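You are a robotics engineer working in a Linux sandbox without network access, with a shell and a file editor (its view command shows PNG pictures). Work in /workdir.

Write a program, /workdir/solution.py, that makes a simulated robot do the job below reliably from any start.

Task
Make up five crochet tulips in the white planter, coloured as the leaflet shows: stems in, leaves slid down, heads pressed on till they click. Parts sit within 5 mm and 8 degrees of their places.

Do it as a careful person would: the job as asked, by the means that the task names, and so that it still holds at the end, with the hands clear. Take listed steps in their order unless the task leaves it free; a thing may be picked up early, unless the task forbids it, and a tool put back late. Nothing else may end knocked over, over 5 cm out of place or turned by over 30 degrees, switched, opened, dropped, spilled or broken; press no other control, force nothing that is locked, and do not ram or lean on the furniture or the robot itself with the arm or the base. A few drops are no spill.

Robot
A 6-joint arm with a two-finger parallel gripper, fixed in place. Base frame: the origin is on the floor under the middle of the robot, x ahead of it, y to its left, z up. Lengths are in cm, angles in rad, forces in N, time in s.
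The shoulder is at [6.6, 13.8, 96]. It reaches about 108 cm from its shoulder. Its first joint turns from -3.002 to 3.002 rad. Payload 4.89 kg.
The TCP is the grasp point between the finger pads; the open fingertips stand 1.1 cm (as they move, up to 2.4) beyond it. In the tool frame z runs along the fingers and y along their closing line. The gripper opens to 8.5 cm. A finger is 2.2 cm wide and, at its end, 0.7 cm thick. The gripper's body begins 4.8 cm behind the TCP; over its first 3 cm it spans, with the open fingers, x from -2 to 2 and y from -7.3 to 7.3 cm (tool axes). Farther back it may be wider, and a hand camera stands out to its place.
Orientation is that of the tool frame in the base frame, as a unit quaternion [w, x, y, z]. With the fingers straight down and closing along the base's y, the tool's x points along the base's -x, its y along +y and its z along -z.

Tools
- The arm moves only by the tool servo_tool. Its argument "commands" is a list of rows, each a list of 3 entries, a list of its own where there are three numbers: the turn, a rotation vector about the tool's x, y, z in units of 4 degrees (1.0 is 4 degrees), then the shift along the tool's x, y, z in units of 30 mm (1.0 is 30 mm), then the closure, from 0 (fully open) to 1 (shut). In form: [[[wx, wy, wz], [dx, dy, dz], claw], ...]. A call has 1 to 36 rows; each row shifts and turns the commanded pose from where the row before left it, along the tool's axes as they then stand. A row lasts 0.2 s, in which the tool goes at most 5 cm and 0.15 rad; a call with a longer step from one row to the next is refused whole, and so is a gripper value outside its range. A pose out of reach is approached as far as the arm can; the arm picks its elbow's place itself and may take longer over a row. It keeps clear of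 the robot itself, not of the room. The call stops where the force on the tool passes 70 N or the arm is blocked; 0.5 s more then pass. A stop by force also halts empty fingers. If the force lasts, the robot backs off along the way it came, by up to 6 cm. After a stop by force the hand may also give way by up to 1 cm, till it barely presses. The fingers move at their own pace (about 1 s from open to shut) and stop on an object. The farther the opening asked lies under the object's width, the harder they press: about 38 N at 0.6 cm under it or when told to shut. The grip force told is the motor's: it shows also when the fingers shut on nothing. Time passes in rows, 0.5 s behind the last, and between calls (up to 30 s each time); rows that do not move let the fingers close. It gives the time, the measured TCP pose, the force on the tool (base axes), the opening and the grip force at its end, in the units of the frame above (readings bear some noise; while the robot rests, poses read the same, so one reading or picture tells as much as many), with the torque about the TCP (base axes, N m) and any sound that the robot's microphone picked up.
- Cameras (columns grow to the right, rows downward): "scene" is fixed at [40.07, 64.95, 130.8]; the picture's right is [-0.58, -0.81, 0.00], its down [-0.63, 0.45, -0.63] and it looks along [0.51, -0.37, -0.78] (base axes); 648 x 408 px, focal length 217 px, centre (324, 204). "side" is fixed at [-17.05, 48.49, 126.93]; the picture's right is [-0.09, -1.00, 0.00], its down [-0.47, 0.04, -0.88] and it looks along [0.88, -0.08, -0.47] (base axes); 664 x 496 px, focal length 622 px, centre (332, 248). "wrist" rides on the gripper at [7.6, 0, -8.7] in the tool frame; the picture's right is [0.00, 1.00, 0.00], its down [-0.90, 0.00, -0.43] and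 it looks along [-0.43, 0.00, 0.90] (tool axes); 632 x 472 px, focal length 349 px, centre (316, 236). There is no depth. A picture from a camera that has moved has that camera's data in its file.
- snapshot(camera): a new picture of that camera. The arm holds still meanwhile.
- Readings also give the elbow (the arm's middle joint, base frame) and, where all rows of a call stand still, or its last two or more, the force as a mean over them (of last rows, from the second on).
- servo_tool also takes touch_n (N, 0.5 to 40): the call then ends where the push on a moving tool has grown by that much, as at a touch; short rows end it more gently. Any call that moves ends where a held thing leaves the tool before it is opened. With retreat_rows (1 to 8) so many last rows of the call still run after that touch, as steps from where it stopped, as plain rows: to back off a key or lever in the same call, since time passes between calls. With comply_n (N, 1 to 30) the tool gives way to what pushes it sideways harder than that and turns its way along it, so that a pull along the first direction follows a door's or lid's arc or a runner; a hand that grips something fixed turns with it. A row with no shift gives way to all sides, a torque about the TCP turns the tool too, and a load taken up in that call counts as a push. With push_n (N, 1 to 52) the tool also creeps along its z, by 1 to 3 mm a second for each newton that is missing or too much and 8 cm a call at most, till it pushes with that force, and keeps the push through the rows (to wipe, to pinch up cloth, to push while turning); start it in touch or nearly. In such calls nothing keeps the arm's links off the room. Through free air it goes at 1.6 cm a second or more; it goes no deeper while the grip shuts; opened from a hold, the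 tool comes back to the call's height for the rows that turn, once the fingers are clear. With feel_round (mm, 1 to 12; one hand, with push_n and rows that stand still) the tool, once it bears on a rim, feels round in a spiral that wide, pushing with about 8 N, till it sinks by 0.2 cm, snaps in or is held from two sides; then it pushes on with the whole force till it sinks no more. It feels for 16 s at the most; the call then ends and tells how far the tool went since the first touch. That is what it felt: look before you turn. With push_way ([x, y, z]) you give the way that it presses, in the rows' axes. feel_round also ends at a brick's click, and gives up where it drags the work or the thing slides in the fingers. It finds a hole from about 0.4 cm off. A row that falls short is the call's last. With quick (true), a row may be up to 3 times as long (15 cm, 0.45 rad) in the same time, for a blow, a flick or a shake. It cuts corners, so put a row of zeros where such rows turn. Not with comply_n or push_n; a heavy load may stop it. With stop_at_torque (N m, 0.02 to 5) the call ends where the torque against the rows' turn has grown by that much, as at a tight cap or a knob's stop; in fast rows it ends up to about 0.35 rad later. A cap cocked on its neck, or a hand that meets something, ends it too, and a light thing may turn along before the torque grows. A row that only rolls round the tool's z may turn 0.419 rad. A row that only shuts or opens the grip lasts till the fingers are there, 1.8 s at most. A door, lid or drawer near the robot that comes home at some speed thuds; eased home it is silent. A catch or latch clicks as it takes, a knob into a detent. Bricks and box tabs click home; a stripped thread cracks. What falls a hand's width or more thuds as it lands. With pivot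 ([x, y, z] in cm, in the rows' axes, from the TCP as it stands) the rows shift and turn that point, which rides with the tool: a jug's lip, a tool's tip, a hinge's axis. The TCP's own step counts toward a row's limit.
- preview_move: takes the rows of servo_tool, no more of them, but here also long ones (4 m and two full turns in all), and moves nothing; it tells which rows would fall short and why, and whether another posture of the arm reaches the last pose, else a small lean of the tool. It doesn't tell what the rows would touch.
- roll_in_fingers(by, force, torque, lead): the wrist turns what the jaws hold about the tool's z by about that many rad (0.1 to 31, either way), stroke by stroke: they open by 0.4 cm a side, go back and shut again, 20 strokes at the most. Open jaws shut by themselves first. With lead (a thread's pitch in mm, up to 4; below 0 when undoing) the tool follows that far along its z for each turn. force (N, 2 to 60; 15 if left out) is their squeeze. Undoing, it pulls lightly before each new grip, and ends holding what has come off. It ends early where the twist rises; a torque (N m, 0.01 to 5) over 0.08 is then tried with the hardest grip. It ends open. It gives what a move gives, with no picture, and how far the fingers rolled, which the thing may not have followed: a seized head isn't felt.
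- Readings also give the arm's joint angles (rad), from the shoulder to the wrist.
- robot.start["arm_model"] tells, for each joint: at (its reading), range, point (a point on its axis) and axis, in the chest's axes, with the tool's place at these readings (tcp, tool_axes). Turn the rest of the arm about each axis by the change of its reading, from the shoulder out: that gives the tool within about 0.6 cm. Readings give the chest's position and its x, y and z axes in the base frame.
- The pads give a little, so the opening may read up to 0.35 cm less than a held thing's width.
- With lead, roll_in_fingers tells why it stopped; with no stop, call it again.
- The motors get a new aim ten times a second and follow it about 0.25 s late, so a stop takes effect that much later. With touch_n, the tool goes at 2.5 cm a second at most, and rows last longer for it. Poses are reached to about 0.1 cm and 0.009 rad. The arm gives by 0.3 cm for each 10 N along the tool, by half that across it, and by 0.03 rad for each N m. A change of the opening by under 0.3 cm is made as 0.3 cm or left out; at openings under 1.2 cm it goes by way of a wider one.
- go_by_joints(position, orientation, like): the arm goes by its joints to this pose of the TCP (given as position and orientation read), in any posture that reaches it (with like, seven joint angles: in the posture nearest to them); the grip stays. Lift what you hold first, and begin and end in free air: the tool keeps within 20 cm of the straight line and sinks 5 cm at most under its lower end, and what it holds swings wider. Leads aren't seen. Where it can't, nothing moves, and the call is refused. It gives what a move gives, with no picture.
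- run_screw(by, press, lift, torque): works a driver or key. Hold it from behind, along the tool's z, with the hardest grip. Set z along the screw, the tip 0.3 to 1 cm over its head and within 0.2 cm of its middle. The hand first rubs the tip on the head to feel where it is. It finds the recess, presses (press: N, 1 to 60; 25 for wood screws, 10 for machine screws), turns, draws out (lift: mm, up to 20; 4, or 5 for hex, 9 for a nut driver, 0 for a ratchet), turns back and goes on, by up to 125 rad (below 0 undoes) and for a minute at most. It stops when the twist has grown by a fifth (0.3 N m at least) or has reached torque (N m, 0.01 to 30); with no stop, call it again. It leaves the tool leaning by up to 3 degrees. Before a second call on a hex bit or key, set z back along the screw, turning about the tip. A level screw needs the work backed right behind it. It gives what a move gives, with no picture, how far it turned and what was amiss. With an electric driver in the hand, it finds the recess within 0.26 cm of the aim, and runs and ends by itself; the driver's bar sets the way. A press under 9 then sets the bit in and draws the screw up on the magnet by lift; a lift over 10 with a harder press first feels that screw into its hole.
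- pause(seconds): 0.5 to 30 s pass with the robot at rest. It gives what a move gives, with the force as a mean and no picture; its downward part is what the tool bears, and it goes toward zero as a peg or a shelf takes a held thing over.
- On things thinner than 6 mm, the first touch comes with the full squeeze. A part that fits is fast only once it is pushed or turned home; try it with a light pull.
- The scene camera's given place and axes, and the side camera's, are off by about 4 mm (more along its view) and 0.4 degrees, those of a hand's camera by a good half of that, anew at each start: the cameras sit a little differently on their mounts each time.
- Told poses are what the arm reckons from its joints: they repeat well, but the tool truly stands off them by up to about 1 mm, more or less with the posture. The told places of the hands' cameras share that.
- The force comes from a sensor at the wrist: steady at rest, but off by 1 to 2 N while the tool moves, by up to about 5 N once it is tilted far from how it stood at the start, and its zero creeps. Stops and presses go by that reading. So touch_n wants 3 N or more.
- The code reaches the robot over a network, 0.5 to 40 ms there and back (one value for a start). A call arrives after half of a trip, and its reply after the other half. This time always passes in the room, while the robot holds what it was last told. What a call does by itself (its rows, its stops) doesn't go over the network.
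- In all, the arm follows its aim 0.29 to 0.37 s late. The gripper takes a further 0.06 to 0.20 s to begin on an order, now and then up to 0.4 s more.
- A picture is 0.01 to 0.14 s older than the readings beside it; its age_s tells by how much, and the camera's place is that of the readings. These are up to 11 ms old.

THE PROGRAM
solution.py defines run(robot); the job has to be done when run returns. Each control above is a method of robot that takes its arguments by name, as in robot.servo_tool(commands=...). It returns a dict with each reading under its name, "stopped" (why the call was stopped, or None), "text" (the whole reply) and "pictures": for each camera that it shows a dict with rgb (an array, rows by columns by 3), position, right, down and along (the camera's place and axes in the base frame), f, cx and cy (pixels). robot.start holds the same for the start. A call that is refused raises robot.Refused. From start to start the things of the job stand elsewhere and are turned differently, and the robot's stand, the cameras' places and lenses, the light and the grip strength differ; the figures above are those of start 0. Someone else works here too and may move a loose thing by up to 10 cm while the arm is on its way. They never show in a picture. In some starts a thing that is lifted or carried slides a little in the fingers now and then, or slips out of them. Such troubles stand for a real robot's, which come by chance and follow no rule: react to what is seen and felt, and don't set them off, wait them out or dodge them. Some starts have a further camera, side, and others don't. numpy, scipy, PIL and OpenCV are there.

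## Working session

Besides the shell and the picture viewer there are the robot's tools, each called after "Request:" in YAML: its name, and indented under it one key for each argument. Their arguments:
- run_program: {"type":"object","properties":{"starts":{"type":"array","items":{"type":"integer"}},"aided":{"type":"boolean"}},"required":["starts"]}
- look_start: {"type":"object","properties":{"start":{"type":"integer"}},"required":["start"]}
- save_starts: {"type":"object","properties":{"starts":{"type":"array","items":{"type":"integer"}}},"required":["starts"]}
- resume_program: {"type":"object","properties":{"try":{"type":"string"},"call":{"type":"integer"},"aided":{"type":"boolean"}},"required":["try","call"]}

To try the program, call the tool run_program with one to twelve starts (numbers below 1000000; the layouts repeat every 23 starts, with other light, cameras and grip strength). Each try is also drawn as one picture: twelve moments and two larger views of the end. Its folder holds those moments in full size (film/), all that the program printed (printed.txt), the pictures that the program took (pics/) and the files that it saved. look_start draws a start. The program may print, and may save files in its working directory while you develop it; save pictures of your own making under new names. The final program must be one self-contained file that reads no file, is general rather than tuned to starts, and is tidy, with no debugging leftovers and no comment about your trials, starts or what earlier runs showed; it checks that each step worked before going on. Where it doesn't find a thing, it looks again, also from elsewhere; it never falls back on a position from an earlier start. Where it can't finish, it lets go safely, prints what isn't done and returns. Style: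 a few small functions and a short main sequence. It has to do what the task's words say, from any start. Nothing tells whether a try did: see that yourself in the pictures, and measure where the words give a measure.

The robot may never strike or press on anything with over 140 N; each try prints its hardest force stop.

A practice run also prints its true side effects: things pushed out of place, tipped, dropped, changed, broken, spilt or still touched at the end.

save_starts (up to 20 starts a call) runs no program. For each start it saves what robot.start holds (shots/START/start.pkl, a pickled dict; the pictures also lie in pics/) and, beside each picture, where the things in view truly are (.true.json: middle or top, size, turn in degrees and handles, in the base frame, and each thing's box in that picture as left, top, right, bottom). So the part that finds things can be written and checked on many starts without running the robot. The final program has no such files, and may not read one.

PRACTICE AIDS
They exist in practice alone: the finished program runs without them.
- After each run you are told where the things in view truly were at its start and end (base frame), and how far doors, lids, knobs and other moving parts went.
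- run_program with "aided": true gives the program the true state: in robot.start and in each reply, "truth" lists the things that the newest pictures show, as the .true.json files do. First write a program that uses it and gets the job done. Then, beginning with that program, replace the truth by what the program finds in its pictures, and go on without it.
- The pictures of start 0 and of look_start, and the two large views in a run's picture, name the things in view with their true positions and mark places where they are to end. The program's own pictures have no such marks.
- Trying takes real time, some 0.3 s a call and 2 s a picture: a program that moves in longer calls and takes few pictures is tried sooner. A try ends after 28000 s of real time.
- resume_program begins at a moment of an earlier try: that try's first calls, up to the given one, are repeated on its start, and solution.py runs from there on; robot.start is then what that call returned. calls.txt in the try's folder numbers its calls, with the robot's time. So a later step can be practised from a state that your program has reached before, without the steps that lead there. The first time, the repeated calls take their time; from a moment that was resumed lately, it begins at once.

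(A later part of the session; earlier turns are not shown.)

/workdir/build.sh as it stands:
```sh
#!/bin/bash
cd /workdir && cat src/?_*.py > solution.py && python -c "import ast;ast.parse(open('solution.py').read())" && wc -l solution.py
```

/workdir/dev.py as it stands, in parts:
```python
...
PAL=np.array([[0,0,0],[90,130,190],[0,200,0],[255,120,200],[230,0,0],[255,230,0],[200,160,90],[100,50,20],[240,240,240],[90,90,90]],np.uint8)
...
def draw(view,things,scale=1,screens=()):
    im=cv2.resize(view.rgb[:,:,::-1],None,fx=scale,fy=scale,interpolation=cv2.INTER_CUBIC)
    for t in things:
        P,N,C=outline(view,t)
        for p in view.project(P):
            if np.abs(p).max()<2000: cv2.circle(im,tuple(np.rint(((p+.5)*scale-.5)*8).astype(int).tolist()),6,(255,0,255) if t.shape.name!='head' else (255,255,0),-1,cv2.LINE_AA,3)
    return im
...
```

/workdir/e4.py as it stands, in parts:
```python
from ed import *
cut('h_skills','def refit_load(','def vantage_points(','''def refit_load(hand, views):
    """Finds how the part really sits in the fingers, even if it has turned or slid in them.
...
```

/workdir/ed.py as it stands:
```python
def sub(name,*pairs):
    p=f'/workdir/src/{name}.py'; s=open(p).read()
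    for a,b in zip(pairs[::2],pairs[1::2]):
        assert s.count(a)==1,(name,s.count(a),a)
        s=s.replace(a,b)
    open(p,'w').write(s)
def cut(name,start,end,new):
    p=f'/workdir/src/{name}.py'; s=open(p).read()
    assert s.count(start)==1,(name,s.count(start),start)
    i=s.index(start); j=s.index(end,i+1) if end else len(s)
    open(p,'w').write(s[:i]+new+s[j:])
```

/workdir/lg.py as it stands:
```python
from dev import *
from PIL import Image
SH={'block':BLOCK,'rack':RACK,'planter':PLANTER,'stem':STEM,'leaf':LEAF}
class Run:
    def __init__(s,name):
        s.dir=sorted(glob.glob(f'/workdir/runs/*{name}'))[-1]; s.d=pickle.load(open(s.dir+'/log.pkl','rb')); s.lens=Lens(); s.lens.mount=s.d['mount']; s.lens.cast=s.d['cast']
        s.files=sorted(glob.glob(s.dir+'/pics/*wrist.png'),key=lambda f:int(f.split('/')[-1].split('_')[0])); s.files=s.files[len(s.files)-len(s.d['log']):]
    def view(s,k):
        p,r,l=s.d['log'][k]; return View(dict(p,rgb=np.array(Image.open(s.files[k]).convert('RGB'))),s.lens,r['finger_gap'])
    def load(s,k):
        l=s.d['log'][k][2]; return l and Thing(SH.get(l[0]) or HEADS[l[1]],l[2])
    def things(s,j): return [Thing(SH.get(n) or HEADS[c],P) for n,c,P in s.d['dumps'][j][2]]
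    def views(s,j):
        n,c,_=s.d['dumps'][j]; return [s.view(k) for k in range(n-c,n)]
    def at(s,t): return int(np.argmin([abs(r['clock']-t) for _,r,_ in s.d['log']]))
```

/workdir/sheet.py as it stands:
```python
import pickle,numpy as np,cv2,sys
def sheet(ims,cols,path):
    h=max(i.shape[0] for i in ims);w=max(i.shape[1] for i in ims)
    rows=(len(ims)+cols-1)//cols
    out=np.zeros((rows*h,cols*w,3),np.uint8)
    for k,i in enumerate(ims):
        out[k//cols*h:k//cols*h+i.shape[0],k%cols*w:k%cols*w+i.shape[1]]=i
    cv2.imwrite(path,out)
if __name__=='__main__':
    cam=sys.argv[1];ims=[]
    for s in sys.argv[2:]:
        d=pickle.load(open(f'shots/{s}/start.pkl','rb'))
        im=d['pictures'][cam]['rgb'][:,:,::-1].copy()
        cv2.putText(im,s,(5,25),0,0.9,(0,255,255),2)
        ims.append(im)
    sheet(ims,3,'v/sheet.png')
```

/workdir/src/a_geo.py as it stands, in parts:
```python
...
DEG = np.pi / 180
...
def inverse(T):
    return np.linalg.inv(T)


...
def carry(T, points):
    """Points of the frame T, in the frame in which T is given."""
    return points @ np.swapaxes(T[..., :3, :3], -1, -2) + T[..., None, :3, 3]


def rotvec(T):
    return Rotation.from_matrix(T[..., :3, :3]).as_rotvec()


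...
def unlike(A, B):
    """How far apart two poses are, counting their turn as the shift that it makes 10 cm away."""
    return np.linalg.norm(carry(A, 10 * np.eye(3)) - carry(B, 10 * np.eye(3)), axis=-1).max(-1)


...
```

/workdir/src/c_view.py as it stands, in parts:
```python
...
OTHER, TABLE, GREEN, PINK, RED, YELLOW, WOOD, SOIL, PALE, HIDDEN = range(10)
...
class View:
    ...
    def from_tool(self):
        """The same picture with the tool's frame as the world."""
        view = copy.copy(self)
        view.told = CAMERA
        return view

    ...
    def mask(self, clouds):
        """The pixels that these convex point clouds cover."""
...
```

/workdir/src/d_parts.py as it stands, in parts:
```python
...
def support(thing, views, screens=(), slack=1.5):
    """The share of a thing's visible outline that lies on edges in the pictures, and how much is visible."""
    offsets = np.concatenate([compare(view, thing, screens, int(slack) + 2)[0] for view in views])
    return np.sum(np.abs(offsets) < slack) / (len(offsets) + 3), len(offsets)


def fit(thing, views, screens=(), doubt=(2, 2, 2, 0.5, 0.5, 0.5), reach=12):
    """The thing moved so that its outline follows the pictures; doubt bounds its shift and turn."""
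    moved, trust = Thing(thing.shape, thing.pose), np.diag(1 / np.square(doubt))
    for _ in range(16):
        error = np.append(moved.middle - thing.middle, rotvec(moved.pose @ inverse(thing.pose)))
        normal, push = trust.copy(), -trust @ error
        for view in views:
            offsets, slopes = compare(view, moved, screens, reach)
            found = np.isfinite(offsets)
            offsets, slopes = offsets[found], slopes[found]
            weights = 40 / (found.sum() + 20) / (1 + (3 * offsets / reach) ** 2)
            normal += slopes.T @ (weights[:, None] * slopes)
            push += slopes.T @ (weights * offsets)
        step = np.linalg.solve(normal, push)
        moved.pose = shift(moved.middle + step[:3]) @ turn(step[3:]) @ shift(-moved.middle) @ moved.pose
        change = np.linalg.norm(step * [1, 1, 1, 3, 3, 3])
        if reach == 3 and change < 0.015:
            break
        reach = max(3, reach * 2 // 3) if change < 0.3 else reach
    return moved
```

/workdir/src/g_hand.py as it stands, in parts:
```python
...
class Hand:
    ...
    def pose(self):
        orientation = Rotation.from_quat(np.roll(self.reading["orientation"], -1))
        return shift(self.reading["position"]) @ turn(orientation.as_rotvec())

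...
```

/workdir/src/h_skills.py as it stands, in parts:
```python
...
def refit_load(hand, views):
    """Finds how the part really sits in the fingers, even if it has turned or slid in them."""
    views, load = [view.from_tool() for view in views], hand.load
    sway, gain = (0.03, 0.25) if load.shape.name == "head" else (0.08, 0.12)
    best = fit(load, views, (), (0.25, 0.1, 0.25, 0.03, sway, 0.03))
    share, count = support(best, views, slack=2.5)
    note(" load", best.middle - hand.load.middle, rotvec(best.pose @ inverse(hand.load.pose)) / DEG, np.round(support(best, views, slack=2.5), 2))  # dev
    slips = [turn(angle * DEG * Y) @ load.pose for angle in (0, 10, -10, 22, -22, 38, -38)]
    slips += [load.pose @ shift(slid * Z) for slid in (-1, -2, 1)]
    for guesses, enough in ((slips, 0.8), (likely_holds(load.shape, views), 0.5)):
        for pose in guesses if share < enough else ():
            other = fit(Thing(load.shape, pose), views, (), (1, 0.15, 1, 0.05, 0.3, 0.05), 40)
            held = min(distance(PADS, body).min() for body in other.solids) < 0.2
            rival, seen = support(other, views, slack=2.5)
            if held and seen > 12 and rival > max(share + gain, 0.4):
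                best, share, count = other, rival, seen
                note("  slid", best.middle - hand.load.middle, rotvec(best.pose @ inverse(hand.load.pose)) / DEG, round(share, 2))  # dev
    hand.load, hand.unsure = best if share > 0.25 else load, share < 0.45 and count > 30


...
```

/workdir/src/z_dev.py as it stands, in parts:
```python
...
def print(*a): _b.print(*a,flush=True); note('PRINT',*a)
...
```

View /workdir/v/sheet.png

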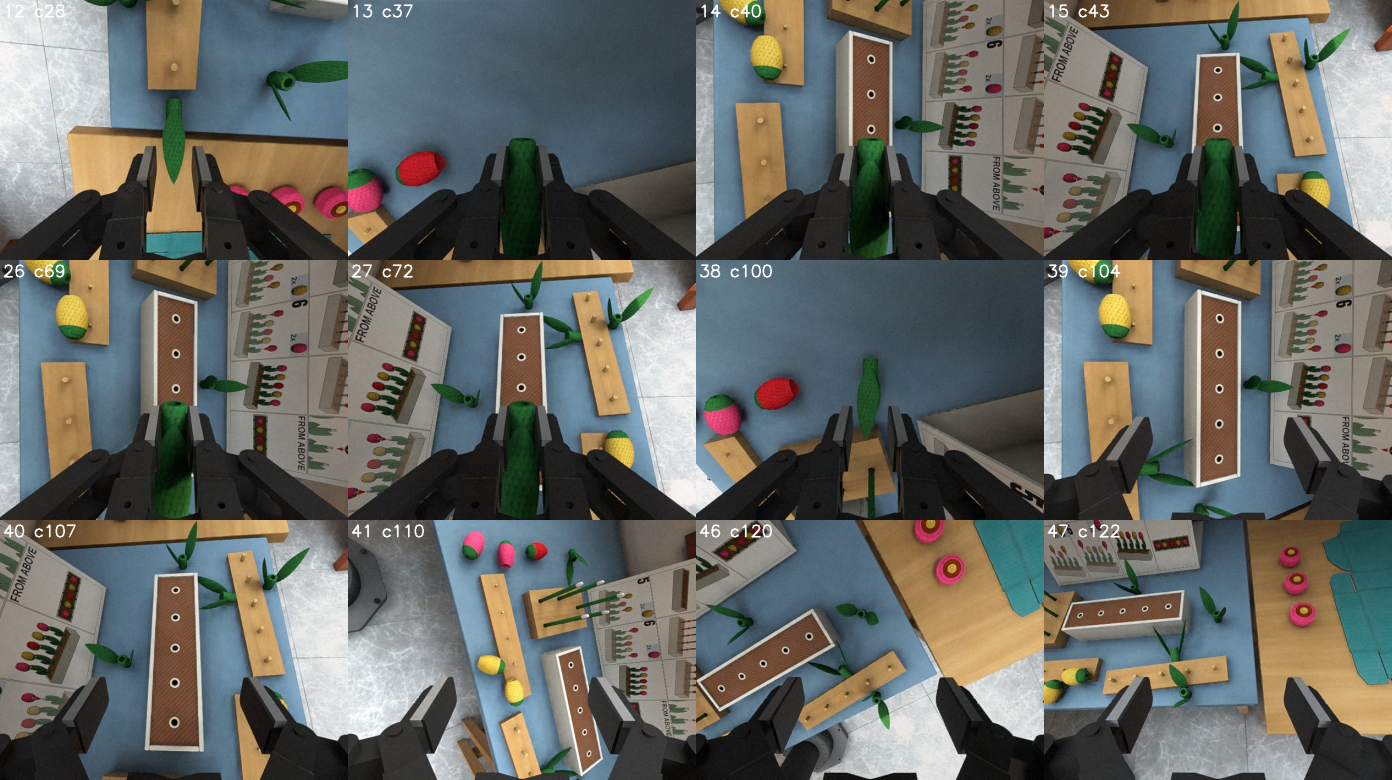

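```bash
cd /workdir && ls runs/037_start430/pics | head -5; cat > t29.py <<'E'
from lg import *
ims=[]
for d in sorted(glob.glob('runs/0[23]*/log.pkl')):
    n=d.split('/')[1]; R=Run(n); last=-9
    for k,(p,r,l) in enumerate(R.d['log']):
        if l and l[0]=='leaf' and r['finger_gap']>1.2:
            if k-last>1:
                V=R.view(k).from_tool(); L=R.load(k); f=fit(L,[V],(),(0.25,.1,.25,.03,.08,.03))
                print(n,k,r['finger_gap'],np.round(support(L,[V],slack=2.5),2),np.round(support(f,[V],slack=2.5),2),f.middle-L.middle,rotvec(f.pose@inverse(L.pose))/DEG)
                im=draw(V,[L],1)[170:472,200:430]; lab=PAL[V.labels][170:472,200:430,::-1]; ims.append(np.vstack([im,lab]))
            last=k
ims=ims[:12]; ims+=[ims[0]*0]*(-len(ims)%6)
cv2.imwrite('v/sheet.png',np.vstack([np.hstack(ims[i:i+6]) for i in range(0,len(ims),6)]))
E
OMP_NUM_THREADS=1 python t29.py
```

```text
000_scene.json
000_scene.png
000_side.json
000_side.png
000_wrist.json
021_start82 23 1.76 [ 0.1 58. ] [ 0.95 57.  ] [-0.03  0.07  0.13] [0.44 0.13 0.78]
022_start47 83 1.96 [ 0.39 30.  ] [ 0.53 29.  ] [-0.   -0.02  0.1 ] [-0.29  2.55  0.25]
025_start131 15 1.97 [ 0.52 20.  ] [ 0.62 23.  ] [-0.01  0.02  0.04] [-0.78  2.3   0.66]
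025_start200 15 1.8 [ 0.29 18.  ] [ 0.83 20.  ] [0.08 0.02 0.09] [-0.57  1.24  1.19]
036_start409 46 1.68 [  0.08 145.  ] [  0.5 151. ] [ 0.44  0.03 -0.  ] [ 4.39 -6.14  0.88]
036_start415 52 2.16 [ 0.03 83.  ] [ 0.9 75. ] [-0.03 -0.01 -0.22] [-0.84  1.19  6.77]
036_start415 69 1.8 [ 0. 42.] [ 0. 42.] [0. 0. 0.] [0. 0. 0.]
038_start432 50 2.08 [  0.42 151.  ] [  0.94 141.  ] [-0.06  0.   -0.17] [ 2.23 -0.48  0.73]
```

View /workdir/v/sheet.png

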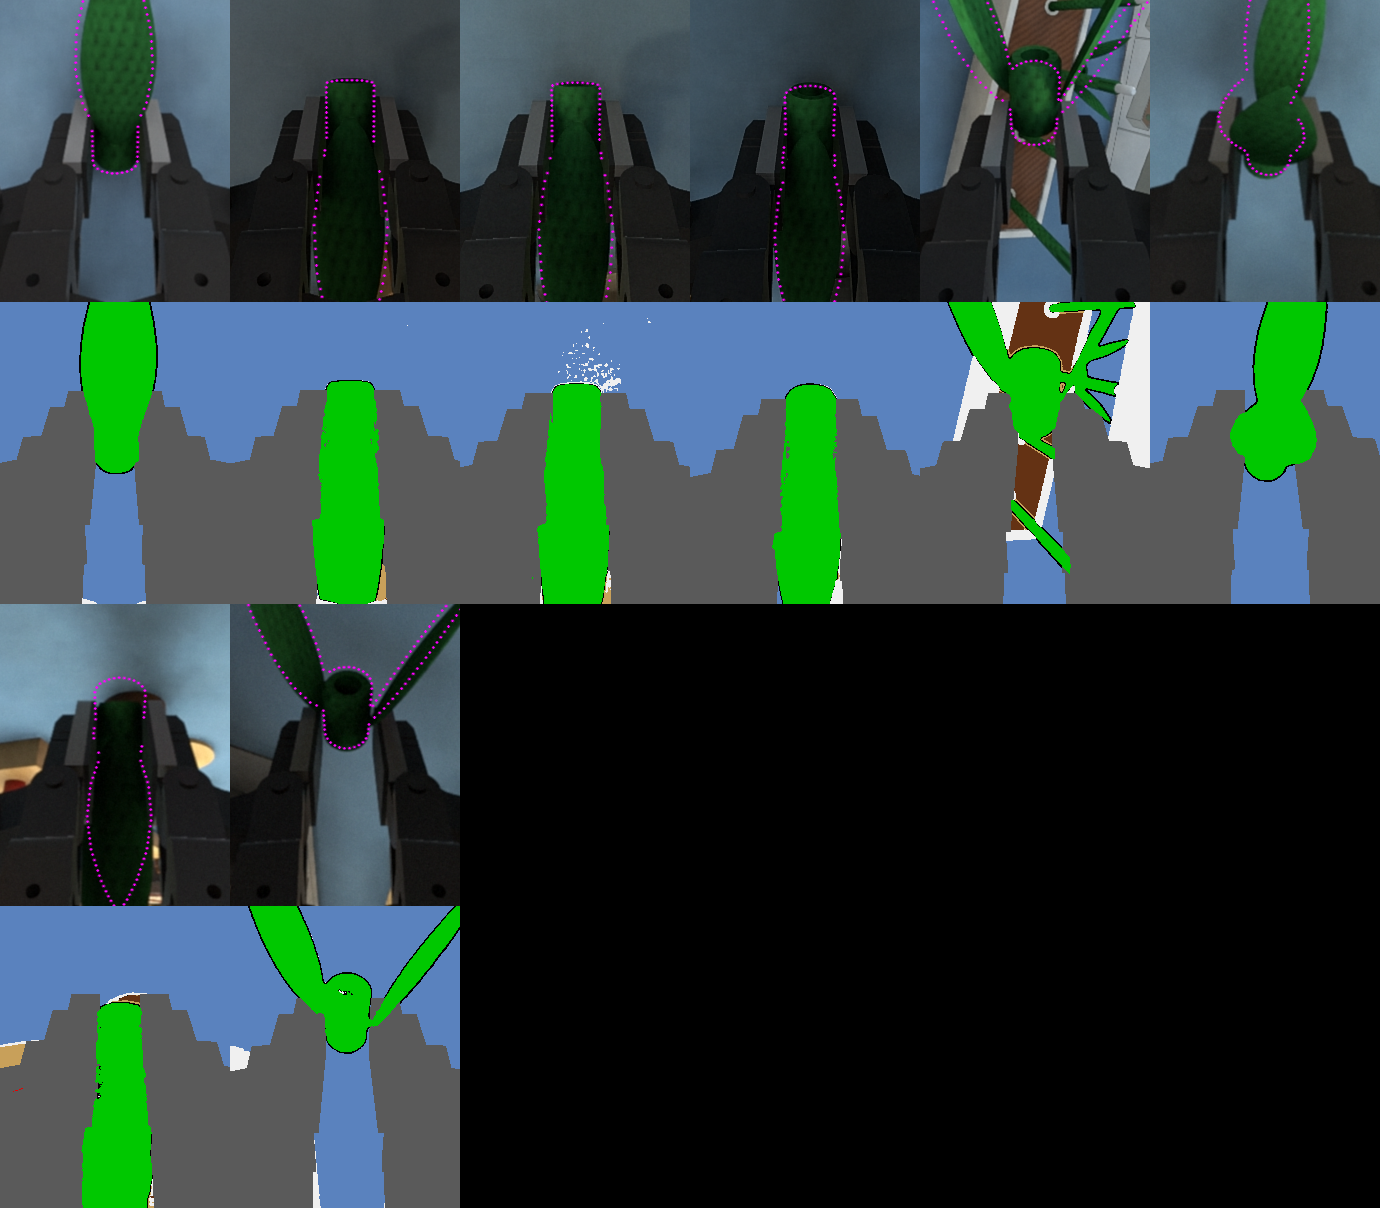

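```bash
cd /workdir && python - <<'E'
from ed import *
sub('d_parts','''def fit(thing, views, screens=()''','''def cover(thing, views):
    """How many more of the visible pixels within a part's outline have its colours than have not."""
    clouds = [carry(thing.pose, cloud) for _, cloud in thing.shape.pieces]
    labels = np.concatenate([view.labels[view.mask(clouds) > 0] for view in views])
    return 2 * np.isin(labels, (thing.shape.colour, GREEN)).sum() - np.sum(labels != HIDDEN)


def fit(thing, views, screens=()''')
sub('h_skills','''            if held and seen > 12 and rival > max(share + gain, 0.4):
''','''            if held and rival > max(share + gain, 0.4) and cover(other, views) > 0.95 * cover(best, views):
''')
E
cat > t30.py <<'E'
from lg import *
import dev,types; dev.note=lambda *a:None
real=dev.cover
for d in sorted(glob.glob('runs/0[23]*/log.pkl')):
    n=d.split('/')[1]; R=Run(n); log=R.d['log']; k=0
    while k<len(log):
        if not log[k][2]: k+=1; continue
        ks=[k]+[k+1]*(k+1<len(log) and bool(log[k+1][2]) and np.allclose(log[k+1][2][2],log[k][2][2]))
        V=[R.view(i) for i in ks]; L=R.load(k); T=[v.from_tool() for v in V]; sway=.03 if L.shape.name=='head' else .08
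        f=fit(L,T,(),(0.25,.1,.25,.03,sway,.03)); s0=support(f,T,slack=2.5)
        if s0[0]<0.8:
            out=[]
            for c in (lambda *a:1,real):
                dev.cover=c; h=types.SimpleNamespace(load=L); refit_load(h,V); out.append(h)
            a,b=out
            if unlike(a.load.pose,f.pose)>.3 or unlike(b.load.pose,f.pose)>.3 or b.unsure:
                D=lambda h:f"{np.round(h.load.middle-L.middle,1)} {np.linalg.norm(rotvec(h.load.pose@inverse(L.pose)))/DEG:.0f}° {np.round(support(h.load,T,slack=2.5),2)} c{real(h.load,T)}{' UNSURE'*bool(h.unsure)}"
                print(n,k,L.shape.name,np.round(s0,2),f'c{real(f,T)}','|',D(a),'|','same' if unlike(a.load.pose,b.load.pose)<.1 else D(b),flush=True)
        k+=len(ks)
        j=0
        while k<len(log) and log[k][2] and np.allclose(log[k][2][2],log[ks[0]][2][2]): k+=1
E
OMP_NUM_THREADS=1 timeout 570 python t30.py
```

```text
022_start47 22 stem [ 0.04 48.  ] c-2568 | [ 0.9 -0.8  0. ] 11° [ 0.51 71.  ] c-259 | same
022_start47 24 stem [ 0.06 66.  ] c-1484 | [-0.2  0.8 -8.6] 166° [0.44 6.  ] c-7296 | [0. 0. 0.] 0° [ 0.03 69.  ] c-1303 UNSURE
022_start47 26 stem [ 0.01 96.  ] c-5220 | [-5.8  0.1  4. ] 30° [ 0.82 14.  ] c-100 | same
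022_start47 79 leaf [  0.64 134.  ] c6975 | [-0.7 -0.   1.6] 3° [  0.92 118.  ] c8531 | same
035_start300 23 stem [ 0. 33.] c-2176 | [0. 0. 0.] 0° [ 0. 33.] c-2176 UNSURE | same
035_start300 25 stem [ 0.01 84.  ] c-3808 | [0. 0. 0.] 0° [ 0. 84.] c-3754 UNSURE | same
035_start300 71 stem [ 0.24 14.  ] c1114 | [0. 0. 0.] 0° [0.27 8.  ] c1349 | same
035_start300 98 leaf [ 0.09 92.  ] c-11390 | [-0.1 -2.2 -0.5] 72° [  0.81 156.  ] c6693 | same
035_start300 99 leaf [  0.31 144.  ] c120 | [-0.2 -0.1  1.3] 136° [  0.75 315.  ] c13986 | same
035_start302 53 leaf [  0.3 231. ] c6516 | [ 0.7 -0.1  1.8] 4° [  0.82 221.  ] c10884 | same
035_start304 37 stem [ 0.53 16.  ] c145 | [-0.7 -0.1  1.5] 3° [ 0.76 14.  ] c154 | same
035_start304 108 head [  0.02 128.  ] c12096 | [1.4 0.1 0.3] 7° [  0.93 131.  ] c22964 | same
036_start400 58 leaf [  0.61 133.  ] c7275 | [-0.7 -0.   1.8] 1° [  0.96 121.  ] c8861 | same
036_start402 40 stem [ 0.45 17.  ] c2369 | [ 3.1  0.  -2.9] 176° [ 0.88 39.  ] c1803 | [ 0.2 -0.  -0.3] 2° [ 0.45 17.  ] c2369
036_start409 89 leaf [ 0.47 55.  ] c4850 | [-0.5 -0.3  0.4] 7° [ 0.62 50.  ] c5112 | same
036_start415 69 leaf [ 0. 42.] c8292 | [-0.7  0.  -0.3] 22° [ 0.69 10.  ] c11132 | same
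038_start434 52 stem [ 0.47 12.  ] c-684 | [ 2.9 -0.1  2. ] 27° [ 0.71 11.  ] c470 | same
038_start438 35 stem [  0.37 105.  ] c-1273 | [ 0.6  0.2 -0.2] 18° [  0.37 105.  ] c-1273 UNSURE | same
038_start438 37 stem [  0.42 100.  ] c-2192 | [ 0.5 -0.2 -0.2] 19° [  0.42 100.  ] c-2192 UNSURE | same
038_start438 39 stem [  0.32 112.  ] c-3442 | [-0.3  0.  -6.2] 132° [0.5 3. ] c-5549 | [ 0.  -0.3 -0.2] 6° [  0.32 112.  ] c-3442 UNSURE
038_start438 41 stem [0.4 2. ] c-3211 | [1.4 0.3 7.2] 131° [  0.87 110.  ] c4278 | same
038_start438 52 stem [0. 2.] c-2785 | [-1.  -0.   8.7] 163° [ 0.93 88.  ] c1992 | same
```

```bash
cd /workdir && python - <<'E'
from ed import *
sub('h_skills','''    hand.load, hand.unsure = best if share > 0.25 else load, share < 0.45 and count > 30
''','''    hand.load = best if share > 0.25 else load
    hand.unsure = share < 0.45 and count > 30 or cover(best, views) < 0
''')
s=open('t30.py').read().replace("if s0[0]<0.8:","if s0[0]>0.45 and real(f,T)<300: print('low',n,k,L.shape.name,np.round(s0,2),real(f,T))\n        if 0:")
open('t31.py','w').write(s)
E
OMP_NUM_THREADS=1 timeout 570 python t31.py | awk '{print $NF}' | sort -n | tr '\n' ' ';  cat v/rnd1.txt | grep -c ok; grep -A3 BAD v/rnd1.txt | grep -v "^ok" | cut -c1-300
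```

```text
-684 -579 145 220 109
```

```bash
cd /workdir && ./build.sh
```

```text
1945 solution.py
```

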